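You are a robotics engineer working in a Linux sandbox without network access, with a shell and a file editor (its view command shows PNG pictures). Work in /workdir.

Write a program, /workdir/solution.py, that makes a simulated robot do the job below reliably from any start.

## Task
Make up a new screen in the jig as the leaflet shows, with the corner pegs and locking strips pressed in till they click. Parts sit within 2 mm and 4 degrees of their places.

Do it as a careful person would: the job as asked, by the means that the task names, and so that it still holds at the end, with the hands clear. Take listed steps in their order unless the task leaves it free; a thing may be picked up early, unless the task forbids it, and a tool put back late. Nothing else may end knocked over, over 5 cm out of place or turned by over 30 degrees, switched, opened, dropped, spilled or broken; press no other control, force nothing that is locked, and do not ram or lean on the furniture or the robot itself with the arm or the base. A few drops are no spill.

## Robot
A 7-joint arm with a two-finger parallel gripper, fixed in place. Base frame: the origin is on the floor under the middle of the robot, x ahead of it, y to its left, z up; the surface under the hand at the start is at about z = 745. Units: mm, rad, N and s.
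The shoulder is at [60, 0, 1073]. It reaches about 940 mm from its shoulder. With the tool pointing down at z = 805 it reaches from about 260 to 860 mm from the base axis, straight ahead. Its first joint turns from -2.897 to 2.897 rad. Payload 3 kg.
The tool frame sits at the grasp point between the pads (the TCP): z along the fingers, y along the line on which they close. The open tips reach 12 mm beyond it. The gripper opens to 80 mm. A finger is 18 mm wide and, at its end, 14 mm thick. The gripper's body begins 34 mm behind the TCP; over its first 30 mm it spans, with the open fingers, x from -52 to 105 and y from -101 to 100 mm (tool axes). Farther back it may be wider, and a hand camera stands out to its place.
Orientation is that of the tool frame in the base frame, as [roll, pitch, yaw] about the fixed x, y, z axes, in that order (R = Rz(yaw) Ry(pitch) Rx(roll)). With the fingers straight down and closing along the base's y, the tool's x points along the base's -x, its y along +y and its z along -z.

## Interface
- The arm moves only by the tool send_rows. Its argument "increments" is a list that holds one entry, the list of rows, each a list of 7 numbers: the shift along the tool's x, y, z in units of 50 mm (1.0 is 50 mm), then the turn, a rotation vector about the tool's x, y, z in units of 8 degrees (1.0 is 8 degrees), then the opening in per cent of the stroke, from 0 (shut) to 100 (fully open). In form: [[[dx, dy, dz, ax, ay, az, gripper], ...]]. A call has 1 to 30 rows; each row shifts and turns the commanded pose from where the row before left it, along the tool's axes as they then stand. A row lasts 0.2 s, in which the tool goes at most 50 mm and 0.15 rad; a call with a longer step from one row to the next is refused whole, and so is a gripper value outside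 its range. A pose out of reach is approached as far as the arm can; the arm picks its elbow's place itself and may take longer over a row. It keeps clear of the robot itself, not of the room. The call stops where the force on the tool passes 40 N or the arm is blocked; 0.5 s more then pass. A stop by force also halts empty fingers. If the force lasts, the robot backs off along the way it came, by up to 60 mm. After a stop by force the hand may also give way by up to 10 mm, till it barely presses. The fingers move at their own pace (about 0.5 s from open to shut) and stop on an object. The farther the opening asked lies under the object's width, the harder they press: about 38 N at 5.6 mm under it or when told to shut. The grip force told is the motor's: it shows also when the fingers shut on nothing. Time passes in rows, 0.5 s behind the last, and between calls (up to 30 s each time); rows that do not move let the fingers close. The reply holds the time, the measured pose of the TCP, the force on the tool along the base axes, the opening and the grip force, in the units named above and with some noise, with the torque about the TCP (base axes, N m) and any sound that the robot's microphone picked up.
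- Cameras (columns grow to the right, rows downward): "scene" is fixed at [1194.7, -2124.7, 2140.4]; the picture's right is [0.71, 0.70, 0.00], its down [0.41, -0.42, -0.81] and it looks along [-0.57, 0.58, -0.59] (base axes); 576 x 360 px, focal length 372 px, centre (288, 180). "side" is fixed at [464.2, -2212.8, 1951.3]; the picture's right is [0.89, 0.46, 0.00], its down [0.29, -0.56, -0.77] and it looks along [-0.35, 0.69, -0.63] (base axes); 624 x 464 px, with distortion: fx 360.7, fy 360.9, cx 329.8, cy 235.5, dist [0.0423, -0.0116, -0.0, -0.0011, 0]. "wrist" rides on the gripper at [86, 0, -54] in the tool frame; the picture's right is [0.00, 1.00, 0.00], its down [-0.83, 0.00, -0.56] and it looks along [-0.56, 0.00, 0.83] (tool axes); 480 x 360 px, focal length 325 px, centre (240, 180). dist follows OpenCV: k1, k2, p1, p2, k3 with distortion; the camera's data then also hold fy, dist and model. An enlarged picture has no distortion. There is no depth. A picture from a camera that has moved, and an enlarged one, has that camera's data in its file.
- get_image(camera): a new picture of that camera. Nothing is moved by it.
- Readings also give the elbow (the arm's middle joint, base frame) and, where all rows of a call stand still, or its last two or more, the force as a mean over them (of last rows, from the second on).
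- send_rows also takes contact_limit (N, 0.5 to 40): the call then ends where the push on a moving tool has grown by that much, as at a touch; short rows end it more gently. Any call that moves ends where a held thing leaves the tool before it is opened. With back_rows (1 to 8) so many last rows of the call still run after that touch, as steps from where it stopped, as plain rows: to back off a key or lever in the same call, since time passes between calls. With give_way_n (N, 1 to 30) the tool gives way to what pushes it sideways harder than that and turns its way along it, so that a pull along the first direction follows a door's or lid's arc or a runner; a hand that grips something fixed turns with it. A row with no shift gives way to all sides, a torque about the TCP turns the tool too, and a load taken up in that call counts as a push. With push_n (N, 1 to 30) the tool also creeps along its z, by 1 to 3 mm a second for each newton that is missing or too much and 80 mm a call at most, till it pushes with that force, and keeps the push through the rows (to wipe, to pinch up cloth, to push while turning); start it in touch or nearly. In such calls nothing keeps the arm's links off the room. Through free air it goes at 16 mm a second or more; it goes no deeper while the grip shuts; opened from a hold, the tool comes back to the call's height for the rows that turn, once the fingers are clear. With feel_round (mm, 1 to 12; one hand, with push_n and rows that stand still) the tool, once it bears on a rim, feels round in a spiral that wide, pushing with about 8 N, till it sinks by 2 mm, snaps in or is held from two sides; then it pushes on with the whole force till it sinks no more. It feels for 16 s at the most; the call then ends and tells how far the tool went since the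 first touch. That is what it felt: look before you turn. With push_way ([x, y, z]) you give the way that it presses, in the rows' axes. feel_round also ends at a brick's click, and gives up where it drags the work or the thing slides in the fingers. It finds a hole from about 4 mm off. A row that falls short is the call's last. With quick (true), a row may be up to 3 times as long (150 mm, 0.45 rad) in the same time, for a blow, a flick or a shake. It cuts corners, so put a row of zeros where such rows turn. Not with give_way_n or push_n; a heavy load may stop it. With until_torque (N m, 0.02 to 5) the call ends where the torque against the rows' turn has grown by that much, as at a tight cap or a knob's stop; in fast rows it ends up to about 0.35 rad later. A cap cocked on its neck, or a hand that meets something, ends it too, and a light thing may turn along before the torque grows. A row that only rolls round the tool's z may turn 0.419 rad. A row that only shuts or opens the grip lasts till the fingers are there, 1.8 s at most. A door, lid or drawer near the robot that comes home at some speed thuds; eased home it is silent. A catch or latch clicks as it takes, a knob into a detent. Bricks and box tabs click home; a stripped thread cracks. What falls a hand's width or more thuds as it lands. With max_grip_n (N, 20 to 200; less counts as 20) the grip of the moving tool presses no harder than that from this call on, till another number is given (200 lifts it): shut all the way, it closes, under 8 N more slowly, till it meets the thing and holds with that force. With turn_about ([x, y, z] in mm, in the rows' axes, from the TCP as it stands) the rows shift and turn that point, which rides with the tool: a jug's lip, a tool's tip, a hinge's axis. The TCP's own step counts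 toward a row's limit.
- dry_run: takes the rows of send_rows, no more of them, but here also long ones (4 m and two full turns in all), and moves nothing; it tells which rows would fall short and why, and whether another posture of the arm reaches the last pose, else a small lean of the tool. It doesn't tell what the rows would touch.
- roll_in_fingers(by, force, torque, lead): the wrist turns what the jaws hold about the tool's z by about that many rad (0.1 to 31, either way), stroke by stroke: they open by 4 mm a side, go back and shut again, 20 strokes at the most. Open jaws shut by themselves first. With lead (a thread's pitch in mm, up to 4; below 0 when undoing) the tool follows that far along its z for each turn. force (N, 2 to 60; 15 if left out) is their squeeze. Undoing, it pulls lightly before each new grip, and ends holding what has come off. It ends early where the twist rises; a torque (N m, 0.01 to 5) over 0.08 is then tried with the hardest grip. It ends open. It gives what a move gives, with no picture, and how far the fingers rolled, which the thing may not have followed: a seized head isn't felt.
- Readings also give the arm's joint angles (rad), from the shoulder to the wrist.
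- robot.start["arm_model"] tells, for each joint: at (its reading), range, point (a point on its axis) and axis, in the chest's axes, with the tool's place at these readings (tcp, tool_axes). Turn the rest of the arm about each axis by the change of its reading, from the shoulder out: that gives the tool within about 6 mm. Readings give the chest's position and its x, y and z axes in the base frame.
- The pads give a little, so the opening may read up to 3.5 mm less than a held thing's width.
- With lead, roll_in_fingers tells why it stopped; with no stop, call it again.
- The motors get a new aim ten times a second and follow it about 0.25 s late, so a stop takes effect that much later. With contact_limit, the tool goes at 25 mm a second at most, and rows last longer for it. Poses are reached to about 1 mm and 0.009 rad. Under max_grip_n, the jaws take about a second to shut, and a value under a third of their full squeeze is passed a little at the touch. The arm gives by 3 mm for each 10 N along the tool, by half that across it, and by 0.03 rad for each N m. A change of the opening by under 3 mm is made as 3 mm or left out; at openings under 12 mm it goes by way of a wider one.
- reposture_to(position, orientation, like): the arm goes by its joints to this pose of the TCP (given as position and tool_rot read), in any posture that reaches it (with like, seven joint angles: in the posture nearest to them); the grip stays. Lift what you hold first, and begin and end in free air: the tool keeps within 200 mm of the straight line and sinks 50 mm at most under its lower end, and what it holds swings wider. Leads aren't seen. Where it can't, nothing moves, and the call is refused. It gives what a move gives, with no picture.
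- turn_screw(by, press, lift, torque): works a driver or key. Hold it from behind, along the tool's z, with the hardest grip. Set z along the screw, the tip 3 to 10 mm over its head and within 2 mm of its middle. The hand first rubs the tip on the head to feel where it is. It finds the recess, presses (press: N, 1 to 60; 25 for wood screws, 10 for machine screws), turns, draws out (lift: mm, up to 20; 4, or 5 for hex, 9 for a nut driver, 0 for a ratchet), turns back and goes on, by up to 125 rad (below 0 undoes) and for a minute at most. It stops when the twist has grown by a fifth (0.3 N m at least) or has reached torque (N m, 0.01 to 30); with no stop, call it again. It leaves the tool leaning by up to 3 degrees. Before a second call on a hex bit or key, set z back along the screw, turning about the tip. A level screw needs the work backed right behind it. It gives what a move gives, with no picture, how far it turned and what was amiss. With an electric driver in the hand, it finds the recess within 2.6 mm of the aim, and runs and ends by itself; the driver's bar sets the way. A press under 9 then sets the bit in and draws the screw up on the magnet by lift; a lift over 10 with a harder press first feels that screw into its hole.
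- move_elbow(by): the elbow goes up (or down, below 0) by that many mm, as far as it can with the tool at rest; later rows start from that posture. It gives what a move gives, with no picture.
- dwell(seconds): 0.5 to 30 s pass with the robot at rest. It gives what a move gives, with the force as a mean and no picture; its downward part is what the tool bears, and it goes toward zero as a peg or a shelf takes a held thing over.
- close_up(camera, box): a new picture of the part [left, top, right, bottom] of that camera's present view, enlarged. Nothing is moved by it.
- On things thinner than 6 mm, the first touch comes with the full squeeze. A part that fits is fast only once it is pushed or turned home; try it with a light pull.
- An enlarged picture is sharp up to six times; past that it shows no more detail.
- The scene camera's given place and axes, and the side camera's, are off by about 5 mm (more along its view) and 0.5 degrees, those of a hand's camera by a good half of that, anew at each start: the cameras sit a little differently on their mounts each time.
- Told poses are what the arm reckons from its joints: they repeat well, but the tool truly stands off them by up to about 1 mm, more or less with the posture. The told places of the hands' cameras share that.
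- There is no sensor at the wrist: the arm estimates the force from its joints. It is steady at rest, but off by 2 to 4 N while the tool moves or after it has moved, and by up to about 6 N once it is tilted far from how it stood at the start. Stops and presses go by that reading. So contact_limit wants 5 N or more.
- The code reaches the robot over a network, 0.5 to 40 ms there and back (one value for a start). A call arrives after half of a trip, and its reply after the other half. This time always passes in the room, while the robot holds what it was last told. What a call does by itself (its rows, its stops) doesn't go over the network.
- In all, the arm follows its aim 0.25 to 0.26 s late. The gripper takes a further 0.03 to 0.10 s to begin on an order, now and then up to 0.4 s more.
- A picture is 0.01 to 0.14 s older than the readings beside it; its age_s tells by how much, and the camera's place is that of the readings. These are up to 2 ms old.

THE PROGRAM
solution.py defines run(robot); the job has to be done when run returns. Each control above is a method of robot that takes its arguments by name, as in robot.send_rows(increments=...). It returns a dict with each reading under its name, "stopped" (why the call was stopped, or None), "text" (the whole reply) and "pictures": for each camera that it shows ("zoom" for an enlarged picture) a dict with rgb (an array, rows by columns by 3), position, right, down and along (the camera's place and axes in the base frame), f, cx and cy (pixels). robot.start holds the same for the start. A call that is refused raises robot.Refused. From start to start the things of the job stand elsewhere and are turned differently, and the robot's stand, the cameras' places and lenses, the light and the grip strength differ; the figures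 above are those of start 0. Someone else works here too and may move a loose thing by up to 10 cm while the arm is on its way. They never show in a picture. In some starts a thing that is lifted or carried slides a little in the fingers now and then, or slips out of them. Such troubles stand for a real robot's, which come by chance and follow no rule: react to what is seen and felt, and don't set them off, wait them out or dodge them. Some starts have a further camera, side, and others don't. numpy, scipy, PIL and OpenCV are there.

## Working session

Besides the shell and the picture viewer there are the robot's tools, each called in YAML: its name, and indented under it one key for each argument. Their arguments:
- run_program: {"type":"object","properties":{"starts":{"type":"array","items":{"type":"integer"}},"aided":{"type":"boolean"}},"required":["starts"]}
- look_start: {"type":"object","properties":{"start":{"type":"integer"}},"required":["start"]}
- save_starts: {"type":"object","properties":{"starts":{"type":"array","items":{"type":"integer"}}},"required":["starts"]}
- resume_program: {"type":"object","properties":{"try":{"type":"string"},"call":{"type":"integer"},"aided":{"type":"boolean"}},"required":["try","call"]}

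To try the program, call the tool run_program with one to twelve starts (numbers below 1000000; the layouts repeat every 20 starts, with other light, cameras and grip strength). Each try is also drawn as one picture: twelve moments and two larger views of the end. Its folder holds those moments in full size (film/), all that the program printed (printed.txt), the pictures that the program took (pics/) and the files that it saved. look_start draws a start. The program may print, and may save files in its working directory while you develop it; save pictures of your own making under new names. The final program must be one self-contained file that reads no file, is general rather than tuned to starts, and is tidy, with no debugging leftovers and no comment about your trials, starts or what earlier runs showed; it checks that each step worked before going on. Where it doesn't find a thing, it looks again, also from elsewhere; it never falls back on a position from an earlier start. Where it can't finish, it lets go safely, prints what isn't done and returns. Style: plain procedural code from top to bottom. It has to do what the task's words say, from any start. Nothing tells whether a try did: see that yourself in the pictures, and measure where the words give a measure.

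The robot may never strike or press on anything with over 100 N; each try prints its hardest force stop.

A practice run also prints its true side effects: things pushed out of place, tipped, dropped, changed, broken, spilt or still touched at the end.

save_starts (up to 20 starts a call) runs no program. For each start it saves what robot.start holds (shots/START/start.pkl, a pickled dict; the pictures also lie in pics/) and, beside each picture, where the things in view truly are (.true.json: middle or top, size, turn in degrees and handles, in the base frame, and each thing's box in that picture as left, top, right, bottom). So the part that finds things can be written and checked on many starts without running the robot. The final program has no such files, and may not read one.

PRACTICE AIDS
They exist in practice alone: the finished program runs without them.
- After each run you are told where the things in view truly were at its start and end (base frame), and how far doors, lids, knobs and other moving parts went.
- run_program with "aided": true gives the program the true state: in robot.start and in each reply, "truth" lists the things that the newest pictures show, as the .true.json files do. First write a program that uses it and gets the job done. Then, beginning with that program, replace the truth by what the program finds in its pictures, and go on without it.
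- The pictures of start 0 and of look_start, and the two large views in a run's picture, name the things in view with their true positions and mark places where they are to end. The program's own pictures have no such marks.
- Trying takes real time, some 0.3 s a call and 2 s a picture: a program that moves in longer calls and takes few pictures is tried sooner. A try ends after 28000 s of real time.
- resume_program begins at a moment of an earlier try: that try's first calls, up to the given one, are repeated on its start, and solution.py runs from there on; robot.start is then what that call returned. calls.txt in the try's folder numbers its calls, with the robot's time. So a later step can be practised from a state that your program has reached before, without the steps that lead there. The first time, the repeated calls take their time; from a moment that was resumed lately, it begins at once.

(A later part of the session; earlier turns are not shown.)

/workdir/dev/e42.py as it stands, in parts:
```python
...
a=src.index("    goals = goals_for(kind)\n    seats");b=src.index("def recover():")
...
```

```bash
cd /workdir; cat src/a_geometry.py src/c_motion.py; cat src/z_debug.py; cat dev/x30.py
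```

```text
"""Make up a new screen in the jig: long rails, short rails, corner pegs, mesh panel, strips.

Poses are 4 x 4 matrices in mm, in the jig's frame: the origin is on the job board under the
middle of the jig, x runs along the jig, y away from the robot and z up.
"""
import pickle, time  #D
from itertools import product

import cv2
import numpy as np
from numpy.linalg import inv, norm
from scipy.optimize import linprog
from scipy.spatial.transform import Rotation

STATE = {}
SIDES = (-1, 1)
CHANCE = np.random.default_rng(0)


class Trouble(Exception):
    """A step did not work."""


def note(*a):  #D
    np.set_printoptions(suppress=True, precision=2, linewidth=250)  #D
    STATE.setdefault('log', []).append(f"[{STATE.get('calls', 0)} {STATE.get('reading', {}).get('clock', 0):.0f}] " + ' '.join(f'{x:.2f}' if isinstance(x, float) else str(x) for x in a))  #D
def six(m):  #D
    return np.r_[m[:3, 3], np.degrees(rotvec(m))].round(2)  #D
# ---------------------------------------------------------------- poses and shapes

def shift(x=0.0, y=0.0, z=0.0):
    pose = np.eye(4)
    pose[:3, 3] = x, y, z
    return pose


def turn(x=0.0, y=0.0, z=0.0):
    """The turn given by a rotation vector in degrees."""
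    pose = np.eye(4)
    pose[:3, :3] = cv2.Rodrigues(np.radians([float(x), y, z]))[0]
    return pose


def nudge(six):
    return shift(*six[:3]) @ turn(*six[3:6])


def pose_of(position, axes):
    pose = shift(*position)
    pose[:3, :3] = Rotation.from_matrix(np.transpose(axes)).as_matrix()
    return pose


def rotvec(pose):
    return Rotation.from_matrix(pose[..., :3, :3]).as_rotvec()


def apply(pose, points):
    return points @ pose[:3, :3].T + pose[:3, 3]


def moved(poses, by):
    offsets = np.zeros((*np.shape(by)[:-1], 4, 4))
    offsets[..., :3, 3] = by
    return poses + offsets


def upward(height):
    return np.array([0, 0, height])


def unit(vectors):
    return vectors / (norm(vectors, axis=-1, keepdims=True) + 1e-9)


def box(x0, x1, y0, y1, z0, z1):
    return np.sort([[x0, y0, z0], [x1, y1, z1]], axis=0).astype(float)


def line(a, b, step=3.0):
    """Points along an edge, each with the edge's direction."""
    a, b = np.array(a, float), np.array(b, float)
    count = int(np.clip(norm(b - a) / step, 1, 30))
    along = (np.arange(count)[:, None] + 1) / (count + 1)
    return np.hstack([a + along * (b - a), np.tile(unit(b - a), (count, 1))])


def polygon(corners, step=3.0):
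    return np.vstack([line(a, b, step) for a, b in zip(corners, np.roll(corners, -1, axis=0))])


def rectangle(x0, x1, y0, y1, z):
    return polygon([(x0, y0, z), (x1, y0, z), (x1, y1, z), (x0, y1, z)])


def circle(x, y, z, radius, count=20):
    angle = np.arange(count) * 2 * np.pi / count
    c, s = np.cos(angle), np.sin(angle)
    return np.stack([x + radius * c, y + radius * s, z + 0 * c, -s, c, 0 * c], axis=1)


def prism(profile, y0, y1):
    """The edges of a profile in x and z that is drawn out along y."""
    return np.vstack([polygon([(x, y, z) for x, z in profile]) for y in (y0, y1)]
                     + [line((x, y0, z), (x, y1, z)) for x, z in profile])


def mirrored(profile):
    return profile + [(-x, z) for x, z in profile[::-1]]


# ---------------------------------------------------------------- the kit

PLATE_TOP, TABLE_TOP, TABLE_EDGE = 8.0, -9.0, -230.0
BENCH_Z = 745.0
HOVER, APPROACH = 45.0, 85.0
HOLDER_HOLES = [(x, -166) for x in (-75, -25, 25, 75)]
RACK_SLOTS = [shift(370.5, y, 15.5) for y in range(-132, 119, 50)]
MESH_RIM = mirrored([(112.3, -85.5), (112.3, -60), (125.5, -60),
                     (125.5, 60), (112.3, 60), (112.3, 85.5)])
CORNERS = [(s, t) for s in SIDES for t in SIDES]

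HOMES = {
    'long rail': [shift(0, 88 * s, 19) for s in (1, -1)],
    'short rail': [shift(128 * s, 0, 19) @ turn(z=90) for s in SIDES],
    'peg': [shift(128 * s, 88 * t, 36) for s, t in CORNERS],
    'mesh panel': [shift(z=31)],
    'strip': [shift(62 * s, 88.7 * t, 36.5) for s, t in CORNERS]
    + [shift(128.7 * s, 0, 36.5) @ turn(z=90) for s in SIDES],
}

SOLIDS = {
    'long rail': [box(-140, 140, -12, 12, -11, 0), box(-115.6, 115.6, -12, 12, -11, 11)],
    'short rail': [box(-100, 100, -12, 12, 0, 11), box(-75.5, 75.5, -12, 12, -11, 11)],
    'mesh panel': [box(-125.5, 125.5, -60, 60, -7.7, 0), box(-112.3, 112.3, -85.5, 85.5, -7.7, 0)]
    + [box(-12, 12, 71 * s, 75 * s, 0, 20.3) for s in SIDES],
    'strip': [box(-44, 44, -7, 7, -5.5, 5.5), box(-44, 44, -2.2, 2.2, -13, -5)],
    'peg': [box(-7.5, 7.5, -7.5, 7.5, -6, 6), box(-3.7, 3.7, -3.7, 3.7, -25, -5)],
    'jig': [box(-152, 152, -112, 112, -5, PLATE_TOP), box(-95, 95, -182, -150, -5, 22)]
    + [box(152 * s, 100.5 * s, 112 * t, 101 * t, 0, 15) for s, t in CORNERS]
    + [box(152 * s, 141 * s, 112 * t, 75 * t, 0, 15) for s, t in CORNERS]
    + [box(91 * s, 109 * s, 67 * t, 75 * t, 0, 14.5) for s, t in CORNERS],
    'bench': [box(-600, 600, TABLE_EDGE, 500, -60, TABLE_TOP), box(-470, 470, -207, 363, -30, 0),
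              box(340.5, 400.5, -152, 138, -5, 10)],
    'leaflet': [box(-214, 214, -4, 316, -120, 0)],
}
SOLIDS = {kind: np.array(boxes) for kind, boxes in SOLIDS.items()}
VERTICES = {kind: np.array([corner for limits in boxes for corner in product(*limits.T)])
            for kind, boxes in SOLIDS.items()}
FIXTURES = [dict(kind='jig', pose=np.eye(4)), dict(kind='bench', pose=np.eye(4)),
            dict(kind='leaflet', pose=shift(0, 167, 0) @ turn(x=61.5))]

EDGES = {
    'long rail': [prism(mirrored([(140, -11), (140, 0), (115.6, 0), (115.6, 11)]), -12, 12)]
    + [rectangle(16.4 * s, 107.7 * s, -4.3, 4.3, 11) for s in SIDES]
    + [circle(128 * s, 0, 0, 4.4) for s in SIDES],
    'short rail': [prism(mirrored([(75.5, -11), (75.5, 0), (100, 0), (100, 11)]), -12, 12),
                   rectangle(-45.5, 45.5, -4.3, 4.3, 11)]
    + [circle(88 * s, 0, 11, 4.4) for s in SIDES],
    'mesh panel': [polygon([(x, y, 0) for x, y in MESH_RIM]),
                   rectangle(-105.6, 105.6, -65.6, 65.6, 0)]
    + [prism(mirrored([(12, 0), (12, 20.3)]), 71 * s, 75 * s) for s in SIDES],
    'jig': [line((-95, 112 * s, 7.7), (95, 112 * s, 7.7)) for s in SIDES]
    + [line((152 * s, -72, 7.7), (152 * s, 72, 7.7)) for s in SIDES]
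    + [line((a * s, b * t, 14.5), (c * s, d * t, 14.5)) for s, t in CORNERS for a, b, c, d in
       [(100.5, 111, 100.5, 101), (100.5, 101, 141, 101), (141, 101, 141, 75), (141, 75, 151, 75)]]
    + [rectangle(91 * s, 109 * s, 67 * t, 75 * t, 14.2) for s, t in CORNERS]
    + [rectangle(-95, 95, -182, -150, 22)] + [circle(x, y, 22, 4.6) for x, y in HOLDER_HOLES],
}
EDGES = {kind: np.vstack(edges) for kind, edges in EDGES.items()}

# Pegs and strips are measured by their outlines: each is two convex bodies, and stands out
# from its background in a mix of red, green and blue.
BODIES = {
    'peg': [np.vstack([circle(0, 0, z, radius, 36)[:, :3] for z, radius in rings]) for rings in
            ([(5.8, 6.6), (4.6, 7.8), (-5.8, 7.8)], [(-5.8, 3.8), (-22.3, 3.8), (-24.8, 2.25)])],
    'strip': [np.array([(x * s, y * t, z) for x, y, z in points for s, t in CORNERS]) for points in
              ([(42.8, 6, 5.5), (42.8, 7, 4.5), (43.8, 6, 4.5), (43.8, 6, -4.3), (42.8, 7, -4.3),
                (43, 6.2, -5.1)], [(43.9, 1.9, -4), (43.9, 1.9, -10.9), (43.9, 0.3, -13)])],
}
TINTS = {'peg': (0.6, 0.6, 0.6), 'strip': (0.7, 0, -0.7)}


# ---------------------------------------------------------------- moving

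def call(control, **arguments):
    try:
        reply = getattr(STATE['robot'], control)(**arguments)
    except STATE['robot'].Refused as refusal:
        raise Trouble(f'{control} was refused') from refusal
    STATE['snaps'] += any(line.startswith('heard') and 'snap' in line
                          for line in reply['text'].splitlines())
    STATE['calls'] = STATE.get('calls', 0) + 1  #D
    if reply.get('stopped') or 'heard' in reply['text']: note(control, 'STOP', (reply.get('stopped') or '')[:90], [l for l in reply['text'].splitlines() if l.startswith('heard')])  #D
    for t in reply.get('truth') or []: STATE.setdefault('truth', {})[t['name'], tuple(t['centre'])] = t  #D
    STATE['reading'] = {**STATE['reading'], **reply}
    return reply


def told_tool():
    """The tool's pose in the base frame."""
    axes = Rotation.from_euler('xyz', STATE['reading']['tool_rot']).as_matrix().T
    return pose_of(STATE['reading']['position'], axes)


def tool():
    return inv(STATE['jig']) @ told_tool()


def joints_now():
    return np.array(STATE['reading']['joint angles'])


def way_out(poses):
    """The way by which the empty hand comes and goes: between straight up and straight back."""
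    return unit(upward(1) - poses[..., :3, 2])


def send(rows, **limits):
    """Sends shifts and turns with the present opening. Returns whether all of them ran."""
    rows = [[*map(float, row), STATE['opening'] / 0.8] for row in rows]
    for k in range(0, len(rows), 30):
        if call('send_rows', increments=[rows[k:k + 30]], **limits)['stopped']:
            STATE['aim'] = tool()
            return False
    return True


def move(*goals, step=15.0, **limits):
    """Moves the tool along straight lines through the goals. Returns whether it got there."""
    rows = []
    for goal in goals:
        way, spin = (goal - STATE['aim'])[:3, 3], np.degrees(rotvec(inv(STATE['aim']) @ goal))
        count = int(max(norm(way) / step, norm(spin) / 4)) + 1
        for k in range(count):
            axes = (STATE['aim'] @ turn(*spin * k / count))[:3, :3]
            rows.append([*(way @ axes / count / 50), *(spin / count / 8)])
        STATE['aim'] = goal
    return send(rows + [[0] * 6], **limits)


def set_opening(width):
    if width != STATE['opening']:
        STATE['opening'] = float(width)
        send([[0] * 6] * 3)


def path_gap(stations, others):
    """The least gap that the hand, its load and the arm keep between postures."""
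    joints = np.vstack([np.linspace(a, b, 3 + int(np.abs(a - b).max() / 0.04))
                        for a, b in zip(stations, stations[1:])])
    poses = forward(joints)[0]
    boxes = np.vstack([HAND, fingers(STATE['reading']['gripper_width'])])
    gaps = np.minimum(clearance(poses, boxes, others), arm_clearance(joints, others))
    if STATE['held']:
        load = poses @ inv(STATE['grasp'])
        gaps = np.minimum(gaps, clearance(load, SOLIDS[STATE['held']['kind']], others))
    return gaps.min() - min(gaps[0] - 4, gaps[-1] - 4, 15)


def swing(last, joints):
    """Goes on from one posture to the next: by the joints, or by rows if that is refused."""
    poses = forward(np.linspace(last, joints, 8))[0]
    goal = STATE['jig'] @ poses[-1]
    angles = Rotation.from_matrix(goal[:3, :3]).as_euler('xyz')
    try:
        reply = call('reposture_to', position=goal[:3, 3].tolist(), orientation=angles.tolist(),
                     like=joints.tolist())
    except Trouble:
        note('refused', joints, goal[:3, 3])  #D
        return move(*poses[1:], step=30)
    STATE['aim'] = poses[-1]
    return not reply['stopped']


def routes(start, end):
    """Lists of postures that lead from one posture to another, the lowest first."""
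    legs = 1 + int(np.abs((end - start) / [1, 1, 1, 1, 2, 2, 3]).max() / 0.7)
    stations = np.linspace(start, end, legs + 1)
    poses = forward(stations)[0]
    poses[:, 2, 3] = np.linspace(poses[0, 2, 3], poses[-1, 2, 3], legs + 1)
    inward = unit((inv(STATE['jig'])[:3, 3] - poses[:, :3, 3]) * [1, 1, 0])
    for rise, back in (0, 0), (30, 0), (60, 0), (40, 60), (100, 60), (170, 100), (260, 140):
        raised, reached = inverse(moved(poses, upward(rise) + back * inward), stations)
        sound = reached & (np.abs(raised - stations).max(axis=1) < 0.9)
        raised = np.where(sound[:, None], raised, stations)
        for between in raised[1:-1], raised[:-1], raised[1:], raised:
            yield [start, *between, end]


def travel(joints):
    """Takes the arm through free air to a posture, by way of upright ones if need be."""
    others, start = obstacles(STATE['held']), joints_now()
    upright = np.linspace(start, joints, 3) * [1, 0, 0, 0, 0, 0, 1] + [0, 0, 0, 1.9, 0, 1.2, 0]
    for stops in [], upright[1:2], upright[::2]:
        legs = [next((route for route in routes(a, b) if path_gap(route, others) >= 0), None)
                for a, b in zip([start, *stops], [*stops, joints])]
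        if all(legs):
            break
        note('by way of upright', start, joints)  #D
    else:
        raise Trouble('there is no free way for the arm')
    route = [start] + [station for leg in legs for station in leg[1:]]
    for last, station in zip(route, route[1:]):
        if not swing(last, station) or norm((tool() - STATE['aim'])[:3, 3]) > 10:
            STATE['aim'] = tool()
            raise Trouble('the arm was stopped on its way')
    send([[0] * 6])
    if np.abs(joints_now() - joints).max() > .35: note('posture off', joints, joints_now())  #D


def take_picture():
    picture = picture_from(call('get_image', camera='wrist')['pictures']['wrist'])
    picture['call'] = STATE['calls']; STATE.setdefault('shots', []).append({k: v for k, v in picture.items() if k != 'image'})  #D
    return picture


def look_at(point, distance, dislike):
    """Takes a picture of a point from the handiest viewpoint; `dislike` rates camera poses."""
    mount, others = STATE['mount'], obstacles(STATE['held'])
    poses = np.array([turn(z=yaw) @ turn(x=180) @ turn(y=tilt)
                      for yaw in range(0, 360, 15) for tilt in (-20, -10, 0, 10, 20, 30)])
    targets = [mount @ shift(0, -0.11 * far, far) for far in distance * np.array([1, 1.3, 1.7])]
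    poses = np.concatenate([moved(poses, point - (poses @ target)[:, :3, 3]) for target in targets])
    joints, reached = inverse(poses)
    boxes = np.vstack([HAND, fingers(STATE['reading']['gripper_width'])])
    free = np.minimum(clearance(poses, boxes, others), arm_clearance(joints, others)) > 25
    eyes = poses @ mount
    cost = (dislike(eyes) + 0.3 * strain(joints) + norm(eyes[:, :3, 3] - point, axis=1) / distance
            + 0.15 * np.abs(joints - joints_now()).sum(axis=1))
    cost += 3 * hidden(point + upward(10), eyes[:, :3, 3], obstacles(*STATE['things']))
    if not (reached & free).any():
        raise Trouble('there is no viewpoint')
    travel(joints[np.argmin(np.where(reached & free, cost, np.inf))])
    return take_picture()


job=run
def run(robot):
    import traceback
    t0=time.time()
    try: job(robot)
    except Exception: note(traceback.format_exc()[-700:]);print(STATE['log'][-1][-300:])
    note('END',round(time.time()-t0),'s real')
    open('log.txt','w').write('\n'.join(STATE['log']))
    pickle.dump({k:v for k,v in STATE.items() if k not in('robot','reading')},open('state.pkl','wb'))
def restore(robot,name,things=None):
    st=pickle.load(open(f'/workdir/runs/{name}/state.pkl','rb'))
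    STATE.update({k:st[k] for k in('jig','mount','arm','things')})
    if things: STATE['things']=[dict(t) for t in st['surveys'][0][1]]
    STATE.update(robot=robot,reading=robot.start,phantoms=[],held=None,opening=16.0,snaps=0)
    STATE['aim']=tool()
def until_home(kind):
    for _ in range(8):
        w=[t for t in things_of(kind) if not t.get('home')]
        if sum(t.get('home',0) for t in things_of(kind))==2: break
        try:
            if not w: raise Trouble('missing')
            advance(w[0])
        except Trouble as e: note('TROUBLE',e);recover();survey(480)
def job(robot):
    restore(robot,'033_start99');until_home('short rail')
def run(robot):
    import traceback
    try: job(robot)
    except Exception: note(traceback.format_exc()[-700:])
    open('log.txt','w').write('\n'.join(STATE['log']))
    pickle.dump({k:v for k,v in STATE.items() if k not in('robot','reading')},open('state.pkl','wb'))
    print('\n'.join(l[:150] for l in STATE['log'] if 'candidate' not in l and 'TOUCH' not in l and 'in hand' not in l)[:2600])
```

```bash
cd /workdir; cat dev/x31.py; cat src/b_arm.py | sed -n 1,125p; cat runs/036_start99/log.txt | cut -c1-200 | head -40; grep -h -A1 "DRAG" runs/03[23]_*/log.txt | cut -c1-190 | head -40; grep -h dragged runs/03[23]_*/log.txt
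```

```text
def restore(robot,name,things=None):
    st=pickle.load(open(f'/workdir/runs/{name}/state.pkl','rb'))
    STATE.update({k:st[k] for k in('jig','mount','arm','things')})
    if things: STATE['things']=[dict(t) for t in st['surveys'][0][1]]
    STATE.update(robot=robot,reading=robot.start,phantoms=[],held=None,opening=16.0,snaps=0)
    STATE['aim']=tool()
def until_home(kind):
    for _ in range(8):
        w=[t for t in things_of(kind) if not t.get('home')]
        if sum(t.get('home',0) for t in things_of(kind))==2: break
        try:
            if not w: raise Trouble('missing')
            advance(w[0])
        except Trouble as e: note('TROUBLE',e);recover();survey(480)
def job(robot):
    restore(robot,'033_start99')
    thing=[t for t in things_of('short rail') if not t.get('home')][0]
    way=plan_roll(thing);pose=way['tool'];set_opening(0)
    travel(inverse(moved(pose, APPROACH * way_out(pose))[None], way['joints'])[0][0])
    move(moved(pose, upward(6)), contact_limit=10)
    move(moved(pose, upward(-6)), step=0.5, contact_limit=6)
    pressed = moved(tool(), upward(-3));move(pressed)
    for s in np.linspace(0,1,9):
        move(moved(pressed,way['by']*[s,s,max(0,(s-.4)/.6)]),step=3)
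        r=call('dwell',seconds=.5);take_picture();note(s,(tool()-pose)[:3,3],r['contact_force'])
def run(robot):
    import traceback
    try: job(robot)
    except Exception: note(traceback.format_exc()[-700:])
    open('log.txt','w').write('\n'.join(STATE['log']))
    pickle.dump({k:v for k,v in STATE.items() if k not in('robot','reading')},open('state.pkl','wb'))
    print('\n'.join(l[:150] for l in STATE['log'] if 'candidate' not in l and 'TOUCH' not in l and 'in hand' not in l)[:2600])
# ---------------------------------------------------------------- the arm's reach and clearance

HAND = np.array([box(-27, 27, -101, 101, -100, -34), box(-52, -27, -26, 26, -82, -42),
                 box(74, 110, -24, 24, -80, -44), box(27, 80, -15, 15, -100, -60),
                 box(-45, 45, -100, 45, -165, -100)])
FOREARM = np.array([box(-55, 55, -55, 130, -265, 52)])
WRIST = np.array([box(-48, 132, -56, 56, -82, 51)])
MAST = np.array([-122.0, 128, 0])  # the pole on the robot's stand, in the base frame


def fingers(opening):
    """The fingers as boxes in the tool's frame."""
    return np.array([box(-half, half, s * opening / 2, s * (opening / 2 + thick), z0, z1)
                     for half, thick, z0, z1 in [(9.3, 14, -9, 12), (11, 20, -20, -9),
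                                                 (11, 27, -36, -20)] for s in SIDES])


def load_arm(start):
    model = start['arm_model']
    chest = pose_of(start['chest position'], start['chest axes'])
    STATE['arm'] = dict(axis=unit(np.array(model['axis'])) @ chest[:3, :3].T,
                        point=apply(chest, np.array(model['point'])), at=np.array(model['at']),
                        tool=chest @ pose_of(model['tcp'], model['tool_axes']),
                        low=np.array(model['range'])[:, 0], high=np.array(model['range'])[:, 1])


def forward(joints):
    """For rows of joint angles: the tool's poses, the joints' axes and points on these."""
    arm, count = STATE['arm'], len(joints)
    pose = np.tile(inv(STATE['jig']), (count, 1, 1))
    axes, points = np.zeros((2, count, 7, 3))
    for j, (axis, point) in enumerate(zip(arm['axis'], arm['point'])):
        axes[:, j] = pose[:, :3, :3] @ axis
        points[:, j] = pose[:, :3] @ np.append(point, 1)
        twist = np.zeros((4, 4))
        twist[:3, :3] = np.cross(np.eye(3), axis)
        twist[:3, 3] = -twist[:3, :3] @ point
        angle = (joints[:, j] - arm['at'][j])[:, None, None]
        pose = pose @ (np.eye(4) + np.sin(angle) * twist + (1 - np.cos(angle)) * (twist @ twist))
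    return pose @ arm['tool'], axes, points


def inverse(goals, joints=None):
    """Joint angles for tool poses (near to `joints`, if given), and whether they reach them."""
    arm = STATE['arm']
    low, high = arm['low'] + 0.08, arm['high'] - 0.08
    middle, free_steps = (low[6] + high[6]) / 2, 0
    if joints is None:
        wrist = apply(STATE['jig'], goals[:, :3, 3] - 200 * goals[:, :3, 2]) - arm['point'][0]
        joints, free_steps = np.tile([0, 0.4, 0, 1.9, 0, 0.9, middle], (len(goals), 1)), 18
        joints[:, 0] = np.arctan2(wrist[:, 1], wrist[:, 0])
    joints = np.array(np.broadcast_to(joints, (len(goals), 7)), float)
    for step in range(free_steps + 11):
        poses, axes, points = forward(joints)
        error = np.hstack([(goals[:, :3, 3] - poses[:, :3, 3]) / 300,
                           rotvec(goals[:, :3, :3] @ poses[:, :3, :3].transpose(0, 2, 1))])
        if step == free_steps + 10:
            return joints, norm(error, axis=1) < 0.002
        rates = np.concatenate([np.cross(axes, poses[:, None, :3, 3] - points) / 300, axes], 2)
        pull = np.clip(joints, low + 0.25, high - 0.25) - joints * [1, 1, 1.3, 1, 1.2, 1, 1]
        pull[:, [3, 6]] = 0
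        pull *= step < free_steps
        error -= (pull[:, None] @ rates)[:, 0]
        system = rates.transpose(0, 2, 1) @ rates + 1e-3 * np.eye(6)
        change = (rates @ np.linalg.solve(system, error[..., None]))[..., 0] + pull
        joints += change / np.maximum(1, np.abs(change).max(axis=1, keepdims=True) / 0.5)
        if step < free_steps:
            joints[:, 6] = (joints[:, 6] - middle + np.pi) % (2 * np.pi) - np.pi + middle
        limited = 6 if step < free_steps else 7
        joints[:, :limited] = np.clip(joints, low, high)[:, :limited]


def obstacles(*but):
    """The fixtures and the parts, less those named, as middles, axes and half sizes of boxes."""
    things = [t for t in FIXTURES + STATE['things'] if not any(t is other for other in but)]
    return (np.vstack([apply(t['pose'], SOLIDS[t['kind']].mean(axis=1)) for t in things]),
            np.array([t['pose'][:3, :3] for t in things for _ in SOLIDS[t['kind']]]),
            np.vstack([np.diff(SOLIDS[t['kind']], axis=1)[:, 0] / 2 for t in things]))


def clearance(poses, boxes, others, enough=30.0):
    """For each pose, the least gap between boxes that ride with it and the obstacles."""
    middles, axes, halves = others
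    gaps = np.full(len(poses), float(enough))
    for low, high in boxes:
        half = (high - low) / 2
        offset = middles - (poses[:, :3] @ np.append(low + half, 1))[:, None]
        outside = np.abs(np.einsum('nmi,mij->nmj', offset, axes, optimize=True)) - halves
        n, m = np.nonzero(outside.max(axis=2) < norm(half) + enough)
        mine, theirs = poses[n, :3, :3].transpose(0, 2, 1), axes[m].transpose(0, 2, 1)
        crossed = np.cross(mine[:, :, None], theirs[:, None]).reshape(-1, 9, 3)
        normals = np.concatenate([mine, theirs, unit(crossed)], axis=1)
        apart = (np.abs(normals @ offset[n, m, :, None])[..., 0]
                 - np.abs(normals @ poses[n, :3, :3]) @ half
                 - (np.abs(normals @ axes[m]) @ halves[m, :, None])[..., 0])
        apart[norm(normals, axis=2) < 0.9] = -np.inf
        np.minimum.at(gaps, n, apart.max(axis=1))
    return gaps


def arm_clearance(joints, others):
    """The gap between the forearm and wrist and the obstacles, or the robot's own stand."""
    poses, axes, points = forward(joints)
    forearm, wrist = np.tile(np.eye(4), (2, len(joints), 1, 1))
    forearm[:, :3] = np.stack([np.cross(axes[:, 5], axes[:, 4]), axes[:, 5], axes[:, 4],
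                               points[:, 5]], axis=2)
    across = unit(np.cross(poses[:, :3, 2], poses[:, :3, 3] - points[:, 5]))
    wrist[:, :3] = np.stack([np.cross(across, poses[:, :3, 2]), across, poses[:, :3, 2],
                             points[:, 5]], axis=2)
    ends = np.stack([points[:, 5], poses[:, :3, 3]])
    stand = norm((ends - points[:, 0])[..., :2], axis=2).min(axis=0) - 210
    links = np.linspace(points[:, 3], points[:, 5], 12) - apply(inv(STATE['jig']), MAST)
    mast = norm(links[..., :2], axis=2).min(axis=0) - 115
    return np.min([clearance(forearm, FOREARM, others), clearance(wrist, WRIST, others),
                   stand, mast], axis=0)


def strain(joints):
    """How awkward postures are: near to the joints' ends, or with the arm at full stretch."""
    arm = STATE['arm']
    room = np.minimum(joints - arm['low'], arm['high'] - joints)
    room[:, 3] = np.minimum(room[:, 3], (joints[:, 3] - 0.5) / 1.5)
    return (np.clip(1 - room / 0.4, 0, 2) ** 2).sum(axis=1)


[5 436] send_rows STOP stopped in row 24: the force on the tool changed by as much as was asked; the commanded po []
[9 444] 0.00 [-0.09  0.36 -0.07] [-2.7, 0.7, 3.7]
[12 446] 0.12 [-2.49  3.56  0.22] [-2.3, -0.8, 6.9]
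[15 448] 0.25 [-4.1   6.16 -0.08] [-2.0, -0.5, 6.2]
[18 450] 0.38 [-6.    9.25 -0.88] [-0.3, 0.9, 5.3]
[21 453] 0.50 [-8.1  11.45 -4.68] [-1.2, 0.7, -0.4]
[24 455] 0.62 [-9.7  14.15 -6.98] [-1.7, 1.6, 1.4]
[27 457] 0.75 [-12.3   17.44  -9.29] [-1.9, 0.6, 0.3]
[30 459] 0.88 [-13.81  20.24 -11.69] [-0.8, 0.1, -0.7]
[33 462] 1.00 [-16.21  23.24 -13.69] [-0.6, 0.5, 0.4]
[634 1080] DRAG strip 2.57 [ 399.86  205.85   28.89 -151.23  -62.64  -40.52] [-38.3  -32.14   0.  ]
[639 1096] send_rows STOP stopped in row 24: the force on the tool changed by as much as was asked; the commanded po []
--
[207 332] DRAG short rail 2.38 [-355.44  206.74   36.89 -139.3    80.43   37.33] [ 40.   -69.28   0.  ]
[214 348] send_rows STOP stopped in row 26: the force on the tool changed by as much as was asked; the commanded po []
--
[179 283] DRAG short rail 3.09 [-318.71  124.44   36.89  -76.37 -132.27  -20.46] [ 40.   -69.28   0.  ]
[185 299] send_rows STOP stopped in row 24: the force on the tool changed by as much as was asked; the commanded po []
--
[803 1358] DRAG strip 2.23 [ 429.6   200.21   28.89 -125.61  -96.39  -33.66] [ -8.68 -49.24   0.  ]
[808 1372] send_rows STOP stopped in row 20: the force on the tool changed by as much as was asked; the commanded po []
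--
[263 441] DRAG peg 2.00 [  62.88 -132.96   29.68  127.28 -127.28   -0.  ] [120.   0.   0.]
[267 451] send_rows STOP stopped in row 15: the force on the tool changed by as much as was asked; the commanded po []
--
[147 225] DRAG short rail 3.82 [-323.03  203.58   36.89 -110.4  -110.4   -29.58] [  8.68 -49.24   0.  ]
[152 238] send_rows STOP stopped in row 26: the force on the tool changed by as much as was asked; the commanded po []
--
[556 971] DRAG strip 3.13 [ 278.67  185.61   28.89 -110.4   110.4    29.58] [-13.89 -78.78   0.  ]
[560 980] send_rows STOP stopped in row 20: the force on the tool changed by as much as was asked; the commanded po []
--
[738 1254] DRAG strip 2.98 [ 461.44   15.33   28.89 -161.14  -43.18  -43.18] [-19.15 -16.07   0.  ]
[742 1264] send_rows STOP stopped in row 21: the force on the tool changed by as much as was asked; the commanded po []
--
[262 402] DRAG short rail 5.67 [-334.83  208.68   36.85 -100.84 -100.84  -41.77] [  20.84 -118.18    0.  ]
[268 416] send_rows STOP stopped in row 21: the force on the tool changed by as much as was asked; the commanded po []
--
[607 1093] DRAG strip 2.48 [ 316.36  205.91   28.85  -85.39 -111.28  -35.37] [-25.  -43.3   0. ]
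[612 1106] send_rows STOP stopped in row 21: the force on the tool changed by as much as was asked; the commanded po []
--
[754 1331] DRAG strip 5.29 [ 412.5   198.92   28.85 -128.75  -74.33  -53.33] [ 40.   -69.28   0.  ]
[759 1347] send_rows STOP stopped in row 23: the force on the tool changed by as much as was asked; the commanded po []
--
[630 1071] DRAG strip 1.67 [ 279.9   200.33   27.92 -148.44   85.7    19.54] [ 46.98 -17.1    0.  ]
[634 1080] send_rows STOP stopped in row 18: the force on the tool changed by as much as was asked; the commanded po []
--
[695 1156] DRAG strip 1.39 [ 303.75  213.29   27.92 -148.44   85.7    19.54] [ -4.34 -24.62   0.  ]
[699 1167] send_rows STOP stopped in row 18: the force on the tool changed by as much as was asked; the commanded po []
--
[1017 1436] DRAG short rail 7.98 [-387.14  215.41   36.85  -69.18 -119.82  -28.65] [  60.   -103.92    0.  ]
[641 1106] dragged [-36.62 -32.18  -0.14] [2.1, -0.3, 3.8]
[216 361] dragged [ 40.6  -67.29   0.88] [2.0, 1.2, 9.5]
[187 312] dragged [ 39.88 -68.81  -0.5 ] [4.1, 0.7, 1.8]
[810 1382] dragged [ -7.68 -48.2   -0.1 ] [4.3, -0.8, 3.9]
[270 465] dragged [119.15  -0.32  -3.  ] [-0.3, -2.0, 1.8]
[154 248] dragged [  8.93 -48.54  -3.49] [1.8, -0.4, -1.0]
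[562 992] dragged [-13.09 -77.26   0.01] [1.7, 0.1, 1.7]
[744 1272] dragged [-19.01 -15.05  -0.03] [-1.1, -1.3, 3.9]
[271 431] dragged [  20.28 -118.22   -0.57] [2.7, 2.3, 7.4]
[614 1116] dragged [-25.27 -43.5   -0.08] [-0.2, 2.6, 5.6]
[761 1359] dragged [ 39.82 -68.84  -0.1 ] [-1.1, 3.8, 2.7]
[636 1090] dragged [ 46.11 -16.16  -0.08] [-1.5, 3.9, 5.8]
[701 1175] dragged [ -3.23 -23.38   0.13] [2.8, 2.1, 6.7]
[1026 1472] dragged [  58.85 -102.66   -3.41] [1.5, -0.1, 0.9]
[227 391] dragged [ 40.74 -69.23  -3.81] [-0.9, 0.5, 2.5]
[727 1278] dragged [-36.7  -32.11  -0.51] [3.3, -1.2, 4.0]
[223 379] dragged [ 40.68 -70.17  -3.39] [-0.3, 1.4, 0.8]
[275 458] dragged [ 23.2  -41.44  -1.32] [1.1, 2.9, 6.4]
[554 1001] dragged [-14.17 -77.9    0.09] [3.4, 2.2, 5.1]
[739 1290] dragged [-18.81 -15.84  -0.08] [2.7, -2.1, 3.8]
[216 370] dragged [  19.53 -118.39   -3.51] [-3.6, 1.7, -0.7]
```

```bash
cd /workdir; for f in runs/02*/log.txt runs/03[23]_*/log.txt; do python3 - "$f" <<'E'
import sys,re
L=open(sys.argv[1]).read().split('\n')
for i,l in enumerate(L):
    if ' DRAG ' in l:
        prev=[x for x in L[:i] if 'inspect' in x][-1]
        nxt=[x for x in L[i:] if 'inspect' in x][:1]
        dr=[x for x in L[i:] if 'dragged' in x][:1]
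        g=lambda s:[[round(float(v)) for v in a.split()] for a in re.findall(r'\[([-\d\. ]+)\]',s)[1:]]
        try:
            p=g(prev)[1];n=g(nxt[0])[1];d=g(l)
            print(sys.argv[1][5:16],l.split()[3],'from',p,'tool',d[0][3:],'by',d[1][:2],'got',[n[0]-p[0],n[1]-p[1]],n[3:],'dz',g(dr[0])[0][2] if dr else '')
        except Exception as e: print('?',e)
E
done
```

```text
020_start10 peg from [63, -132, 9, 7, 76, -14] tool [127, -127, 0] by [120, 0] got [119, 4] [175, -22, -10] dz -3
020_start3/ short from [-354, 207, 11, -1, 0, 48] tool [-139, 80, 37] by [40, -69] got [44, -53] [-85, -36, 36] dz -2
021_start24 strip from [316, 208, 7, 41, 103, 102] tool [-85, -111, -35] by [-25, -43] got [-24, -42] [41, 102, 101] dz -1
021_start24 strip from [414, 200, 7, 7, 124, 124] tool [-139, -80, -37] by [-47, -17] got [-46, -16] [7, 124, 125] dz 0
021_start26 short from [-314, 283, 11, 0, 0, 7] tool [-76, -132, -20] by [-14, -79] got [-13, -77] [-180, -10, 0] dz -4
021_start28 short from [-318, 124, 12, 0, 0, 0] tool [-76, -132, -20] by [40, -69] got [39, -69] [180, 5, 0] dz -3
021_start28 strip from [429, 199, 8, 37, 104, 105] tool [-126, -96, -34] by [-9, -49] got [-10, -50] [37, 103, 106] dz 0
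021_start32 strip from [282, 196, 6, 83, 46, 45] tool [-148, 86, 20] by [47, -17] got [49, -19] [83, 46, 45] dz 0
021_start36 short from [-327, 174, 11, 0, 0, 7] tool [-139, 80, 37] by [14, -79] got [27, -77] [-180, -5, 0] dz -3
021_start37 strip from [278, 184, 8, -43, -100, 100] tool [-110, 110, 30] by [-14, -79] got [-13, -79] [-42, -101, 100] dz 0
021_start37 strip from [460, 16, 7, -54, -90, 89] tool [-151, -63, -41] by [-19, -16] got [-18, -15] [-54, -90, 89] dz 0
021_start39 short from [-335, 211, 11, 0, 0, 30] tool [-101, -101, -42] by [21, -118] got [22, -115] [-88, -24, 24] dz -3
021_start39 short from [-333, 163, 10, -1, 0, 26] tool [-139, 80, 37] by [40, -69] got [39, -69] [-1, 0, 30] dz -4
032_start60 strip from [399, 205, 7, 4, 126, 125] tool [-151, -63, -41] by [-38, -32] got [-37, -33] [4, 126, 125] dz 0
032_start63 short from [-355, 205, 8, -1, 0, 48] tool [-139, 80, 37] by [40, -69] got [36, -60] [0, 0, 45] dz 1
032_start68 short from [-318, 123, 11, 0, 0, 0] tool [-76, -132, -20] by [40, -69] got [39, -68] [0, 0, -2] dz 0
032_start68 strip from [429, 198, 8, 36, 104, 105] tool [-126, -96, -34] by [-9, -49] got [-7, -49] [37, 104, 105] dz 0
032_start70 peg from [63, -133, 10, 8, 75, -14] tool [127, -127, 0] by [120, 0] got [120, 0] [-178, 21, 1] dz -3
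032_start74 short from [-323, 202, 11, 0, 0, 7] tool [-110, -110, -30] by [9, -49] got [5, -47] [0, 0, -1] dz -3
032_start77 strip from [279, 184, 7, -42, -101, 100] tool [-110, 110, 30] by [-14, -79] got [-14, -79] [-42, -101, 100] dz 0
032_start77 strip from [460, 14, 8, -54, -91, 89] tool [-161, -43, -43] by [-19, -16] got [-19, -15] [-54, -89, 90] dz 0
032_start79 short from [-335, 211, 11, -1, 0, 30] tool [-101, -101, -42] by [21, -118] got [23, -113] [0, 0, 37] dz -1
033_start64 strip from [316, 208, 9, 40, 102, 102] tool [-85, -111, -35] by [-25, -43] got [-26, -43] [40, 101, 103] dz 0
033_start64 strip from [414, 201, 8, 7, 123, 125] tool [-129, -74, -53] by [40, -69] got [40, -70] [8, 123, 125] dz 0
033_start72 strip from [283, 195, 8, 82, 45, 45] tool [-148, 86, 20] by [47, -17] got [47, -16] [80, 44, 46] dz 0
033_start73 strip from [307, 208, 8, -89, -14, 13] tool [-148, 86, 20] by [-4, -25] got [-4, -24] [-89, -13, 14] dz 0
033_start75 short from [-416, 282, 10, 0, 0, 113] tool [-69, -120, -29] by [60, -104] got [36, -75] [-100, -149, 0] dz -3
033_start76 short from [-327, 174, 10, 0, 0, 7] tool [-126, 96, 34] by [40, -69] got [35, -69] [-90, -6, 6] dz -4
033_start80 strip from [399, 204, 7, 5, 126, 126] tool [-151, -63, -41] by [-38, -32] got [-37, -33] [4, 126, 125] dz -1
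033_start83 short from [-355, 205, 10, -1, 0, 48] tool [-139, 80, 37] by [40, -69] got [33, -79] [-84, -39, 39] dz -3
033_start83 short from [-350, 186, 11, -1, 0, 48] tool [-160, 66, 21] by [25, -43] got [24, -40] [0, 0, 49] dz -1
033_start97 strip from [279, 184, 8, -43, -102, 99] tool [-110, 110, 30] by [-14, -79] got [-15, -78] [-43, -103, 99] dz 0
033_start97 strip from [460, 15, 8, -55, -92, 88] tool [-151, -63, -41] by [-19, -16] got [-18, -16] [-54, -91, 88] dz 0
033_start99 short from [-335, 210, 11, 0, 0, 30] tool [-101, -101, -42] by [21, -118] got [33, -107] [-172, -52, -1] dz -4
```

```bash
cd /workdir; for r in 033_start76 033_start83 021_start28 021_start36 033_start99; do echo == $r; grep -v -e candidate -e STOP runs/$r/log.txt | grep -m1 -A9 "DRAG short" | cut -c1-210; done; sed -n '/^def poses_near/,/^def /p;/^def identify/,/^def /p;/^def settled/,/^def /p' src/d_vision.py
```

```text
== 033_start76
[220 364] DRAG short rail 2.72 [-327.87  175.37   36.89 -125.61   96.39   33.66] [ 40.   -69.28   0.  ]
[225 384] touch [-0.69  0.58 -1.1 ] [0.5, -1.8, 0.4] [ 1.38  1.33 -0.12  0.81 -0.12  0.5   0.42]
[227 391] dragged [ 40.74 -69.23  -3.81] [-0.9, 0.5, 2.5]
[234 398] inspect short rail [-285.98  103.82   11.     -0.      0.      6.8 ] -> [-291.81  104.89    9.48  -89.71   -5.84    6.46] 0.21 settled [-0.02 -2.52  0.01]
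[234 398] TROUBLE the short rail is not where it was
[255 420] SURVEY 480 6 [2, 2, 4, 1, 6]
[262 432] inspect short rail [-290.61  104.85   10.18   -0.14   -0.6    15.02] -> [-291.51  104.71   11.38    0.67    0.     15.06] 0.67 settled [-0.   -0.   -0.38]
[262 432] PLAN short rail 4.23 [  0.    0.    4.5 180.    0.    0. ] -> [128.01   0.1   19.     0.     0.    90.  ]
[270 449] gripped [ 0.36  0.02 -0.18] 24.00
[272 451] in hand [ 0.55 -0.34  0.51] 0.78 24.00
== 033_start83
[214 350] DRAG short rail 2.38 [-355.74  206.27   36.89 -139.3    80.43   37.33] [ 40.   -69.28   0.  ]
[221 372] touch [ 0.39  0.08 -0.4 ] [-0.4, 2.0, 3.8] [ 1.48  1.23 -0.06  1.02 -0.07  0.38  0.21]
[223 379] dragged [ 40.68 -70.17  -3.39] [-0.3, 1.4, 0.8]
[230 388] inspect short rail [-314.55  134.47   11.     -0.     -0.     48.5 ] -> [-322.36  126.07   10.08  -83.85  -38.66   38.51] 0.14 settled [ 0.   -1.92 -0.  ]
[230 388] TROUBLE the short rail is not where it was
[260 422] SURVEY 480 8 [2, 2, 4, 1, 6]
[267 432] inspect short rail [-349.62  186.57    9.7     0.65    0.26   47.88] -> [-349.55  186.49   10.52   -1.22   -0.41   47.89] 0.80 settled [-0.   -0.01  0.48]
[267 432] DRAG short rail 1.81 [-353.5   190.44   35.92 -159.83   66.2    21.04] [ 25.  -43.3   0. ]
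[273 452] touch [-0.61  0.98 -0.83] [-0.7, 0.4, 3.5] [ 1.42  1.32  0.04  0.73  0.    0.83 -0.14]
[275 458] dragged [ 23.2  -41.44  -1.32] [1.1, 2.9, 6.4]
== 021_start28
[173 279] DRAG short rail 3.10 [-318.42  125.16   36.89  -76.37 -132.27  -20.46] [ 40.   -69.28   0.  ]
[179 300] touch [-0.04 -0.08  0.35] [0.9, -2.1, 0.9] [ 0.57  1.41  0.05  0.67 -0.14  0.55 -3.01]
[181 305] dragged [ 40.55 -69.73  -3.38] [0.5, -0.6, 2.4]
[189 314] inspect short rail [-276.94   53.96   11.     -0.      0.      0.02] -> [-278.65   54.91    9.19  179.83    4.77    0.21] 0.16 settled [ 0.    0.   -1.81]
[189 314] TROUBLE the short rail is not where it was
[216 343] SURVEY 480 8 [2, 2, 4, 1, 6]
[223 354] inspect short rail [-280.13   55.17   10.49    0.43    0.2    29.85] -> [-280.78   54.83   11.35    1.01    0.17   29.78] 0.85 settled [-0.   -0.01 -0.35]
[223 354] PLAN short rail 4.95 [  0.    0.    4.5 180.    0.    0. ] -> [-127.96   -0.28   19.      0.      0.     90.  ]
[230 368] gripped [-0.19  0.29  0.08] 23.90
[232 370] in hand [-0.04 -0.22 -0.09] 0.90 23.90
== 021_start36
[178 292] DRAG short rail 2.71 [-328.03  175.64   36.89 -139.3    80.43   37.33] [ 13.89 -78.78   0.  ]
[183 309] touch [-0.06  0.14  0.08] [-0.5, 1.0, 0.8] [ 1.32  1.31 -0.01  0.86  0.01  0.45  0.01]
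[185 314] dragged [ 13.53 -79.11  -3.  ] [-0.2, 0.8, -0.6]
[192 322] inspect short rail [-313.54   94.83   11.     -0.      0.      6.7 ] -> [-299.63   97.09   14.63 -179.91   -5.04    0.48] 0.16 settled [ 0. -0.  0.]
[192 322] TROUBLE the short rail is not where it was
[214 347] gone peg [-218.21  192.5     7.89   79.24   60.35  -82.89] [-218.59  191.65    8.08   67.29   56.68  -84.81] 0.46
[214 347] SURVEY 480 6 [2, 2, 4, 1, 6]
[222 362] inspect short rail [-322.43  135.51    9.99   -0.6    -0.03    2.9 ] -> [-322.02  135.32   10.86   -0.42    0.15    2.99] 0.80 settled [-0.   -0.    0.14]
[222 362] PLAN short rail 7.37 [  0.     0.     7.54 173.87   0.    46.59] -> [128.12  -0.33  19.    -0.    -0.   -90.  ]
[229 377] gripped [-0.27 -0.16  1.13] 24.00
== 033_start99
[208 341] DRAG short rail 5.68 [-335.31  207.88   36.85 -100.84 -100.84  -41.77] [  20.84 -118.18    0.  ]
[213 360] touch [-0.49 -0.21 -0.36] [-3.8, 1.6, 0.9] [ 0.64  1.56 -0.26  0.46 -0.45  0.55 -2.1 ]
[216 370] dragged [  19.53 -118.39   -3.51] [-3.6, 1.7, -0.7]
[223 377] inspect short rail [-315.29   91.82   11.     -0.     -0.     30.4 ] -> [-301.62  103.06   15.16 -172.21  -51.81   -1.27] 0.18 settled [-0.  0.  0.]
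[223 377] TROUBLE the short rail is not where it was
[257 413] SURVEY 480 9 [2, 2, 4, 1, 6]
[264 426] inspect short rail [-331.25  131.21    7.53  -88.76  -27.08   26.49] -> [-320.57  138.92   14.34   87.51   26.79   26.72] 0.74 settled [-0.   -2.34  0.02]
[264 426] TROUBLE there is no way to get hold of the short rail
[305 468] SURVEY 330 12 [2, 2, 4, 1, 6]
[313 478] inspect short rail [-320.57  138.92   12.     87.09   26.73   26.73] -> [-320.85  139.32   11.91   86.74   26.49   26.88] 0.83 settled [0.   0.09 0.  ]
def settled(kind, pose):
    """A measured pose, set level on the surface under it if it is nearly so."""
    points, level = BODIES[kind][0] if kind in BODIES else VERTICES[kind], pose.copy()
    if kind != 'peg':
        k = np.argmax(np.abs(pose[2, :3]))
        lean = np.degrees(np.cross(pose[:3, k], upward(np.sign(pose[2, k]))))
        level[:3, :3] = (turn(*lean) @ pose)[:3, :3]
    floors = surface_at(apply(level, points))
    gap = (apply(level, points)[:, 2] - floors).min()
    level, leeway = moved(level, upward(-gap)), 7 if gap < 0 and floors.max() < 1 else 3
    return level if np.abs(apply(level, points) - apply(pose, points)).max() < leeway else pose


def long_axis(kind, pose):
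def poses_near(kind, pose, others):
    """A pose, and the ways in which a part may rest about there."""
    x, y, _ = long_axis(kind, pose)
    return [pose] + resting_poses(kind, *pose[:2, 3], np.degrees(np.arctan2(y, x)), others)


def identify(pictures, kind, guesses, others):
def identify(pictures, kind, guesses, others):
    """The pose of a part that the pictures bear out best, and how well they do."""
    spread = [5, 5, 4] + {'peg': [10, 10, 15], 'strip': [2, 2, 8]}.get(kind, [1, 1, 3])

    def better(poses, reaches):
        return sorted((fit(pictures, kind, pose, spread, reaches, others) for pose in poses),
                      key=lambda found: -found[2])

    for _ in range(3):
        rough = better(guesses, (8, 6, 4, 2))
        pose, score, _ = better([found[0] for found in rough[:3]], (4, 3, 2, 1.2, 0.9))[0]
        if not 0.25 < score < 0.7 or norm((pose - guesses[0])[:3, 3]) < 1.5:
            break
        guesses = poses_near(kind, pose, others)
    return pose, score


def likeness(kind, colours):
```

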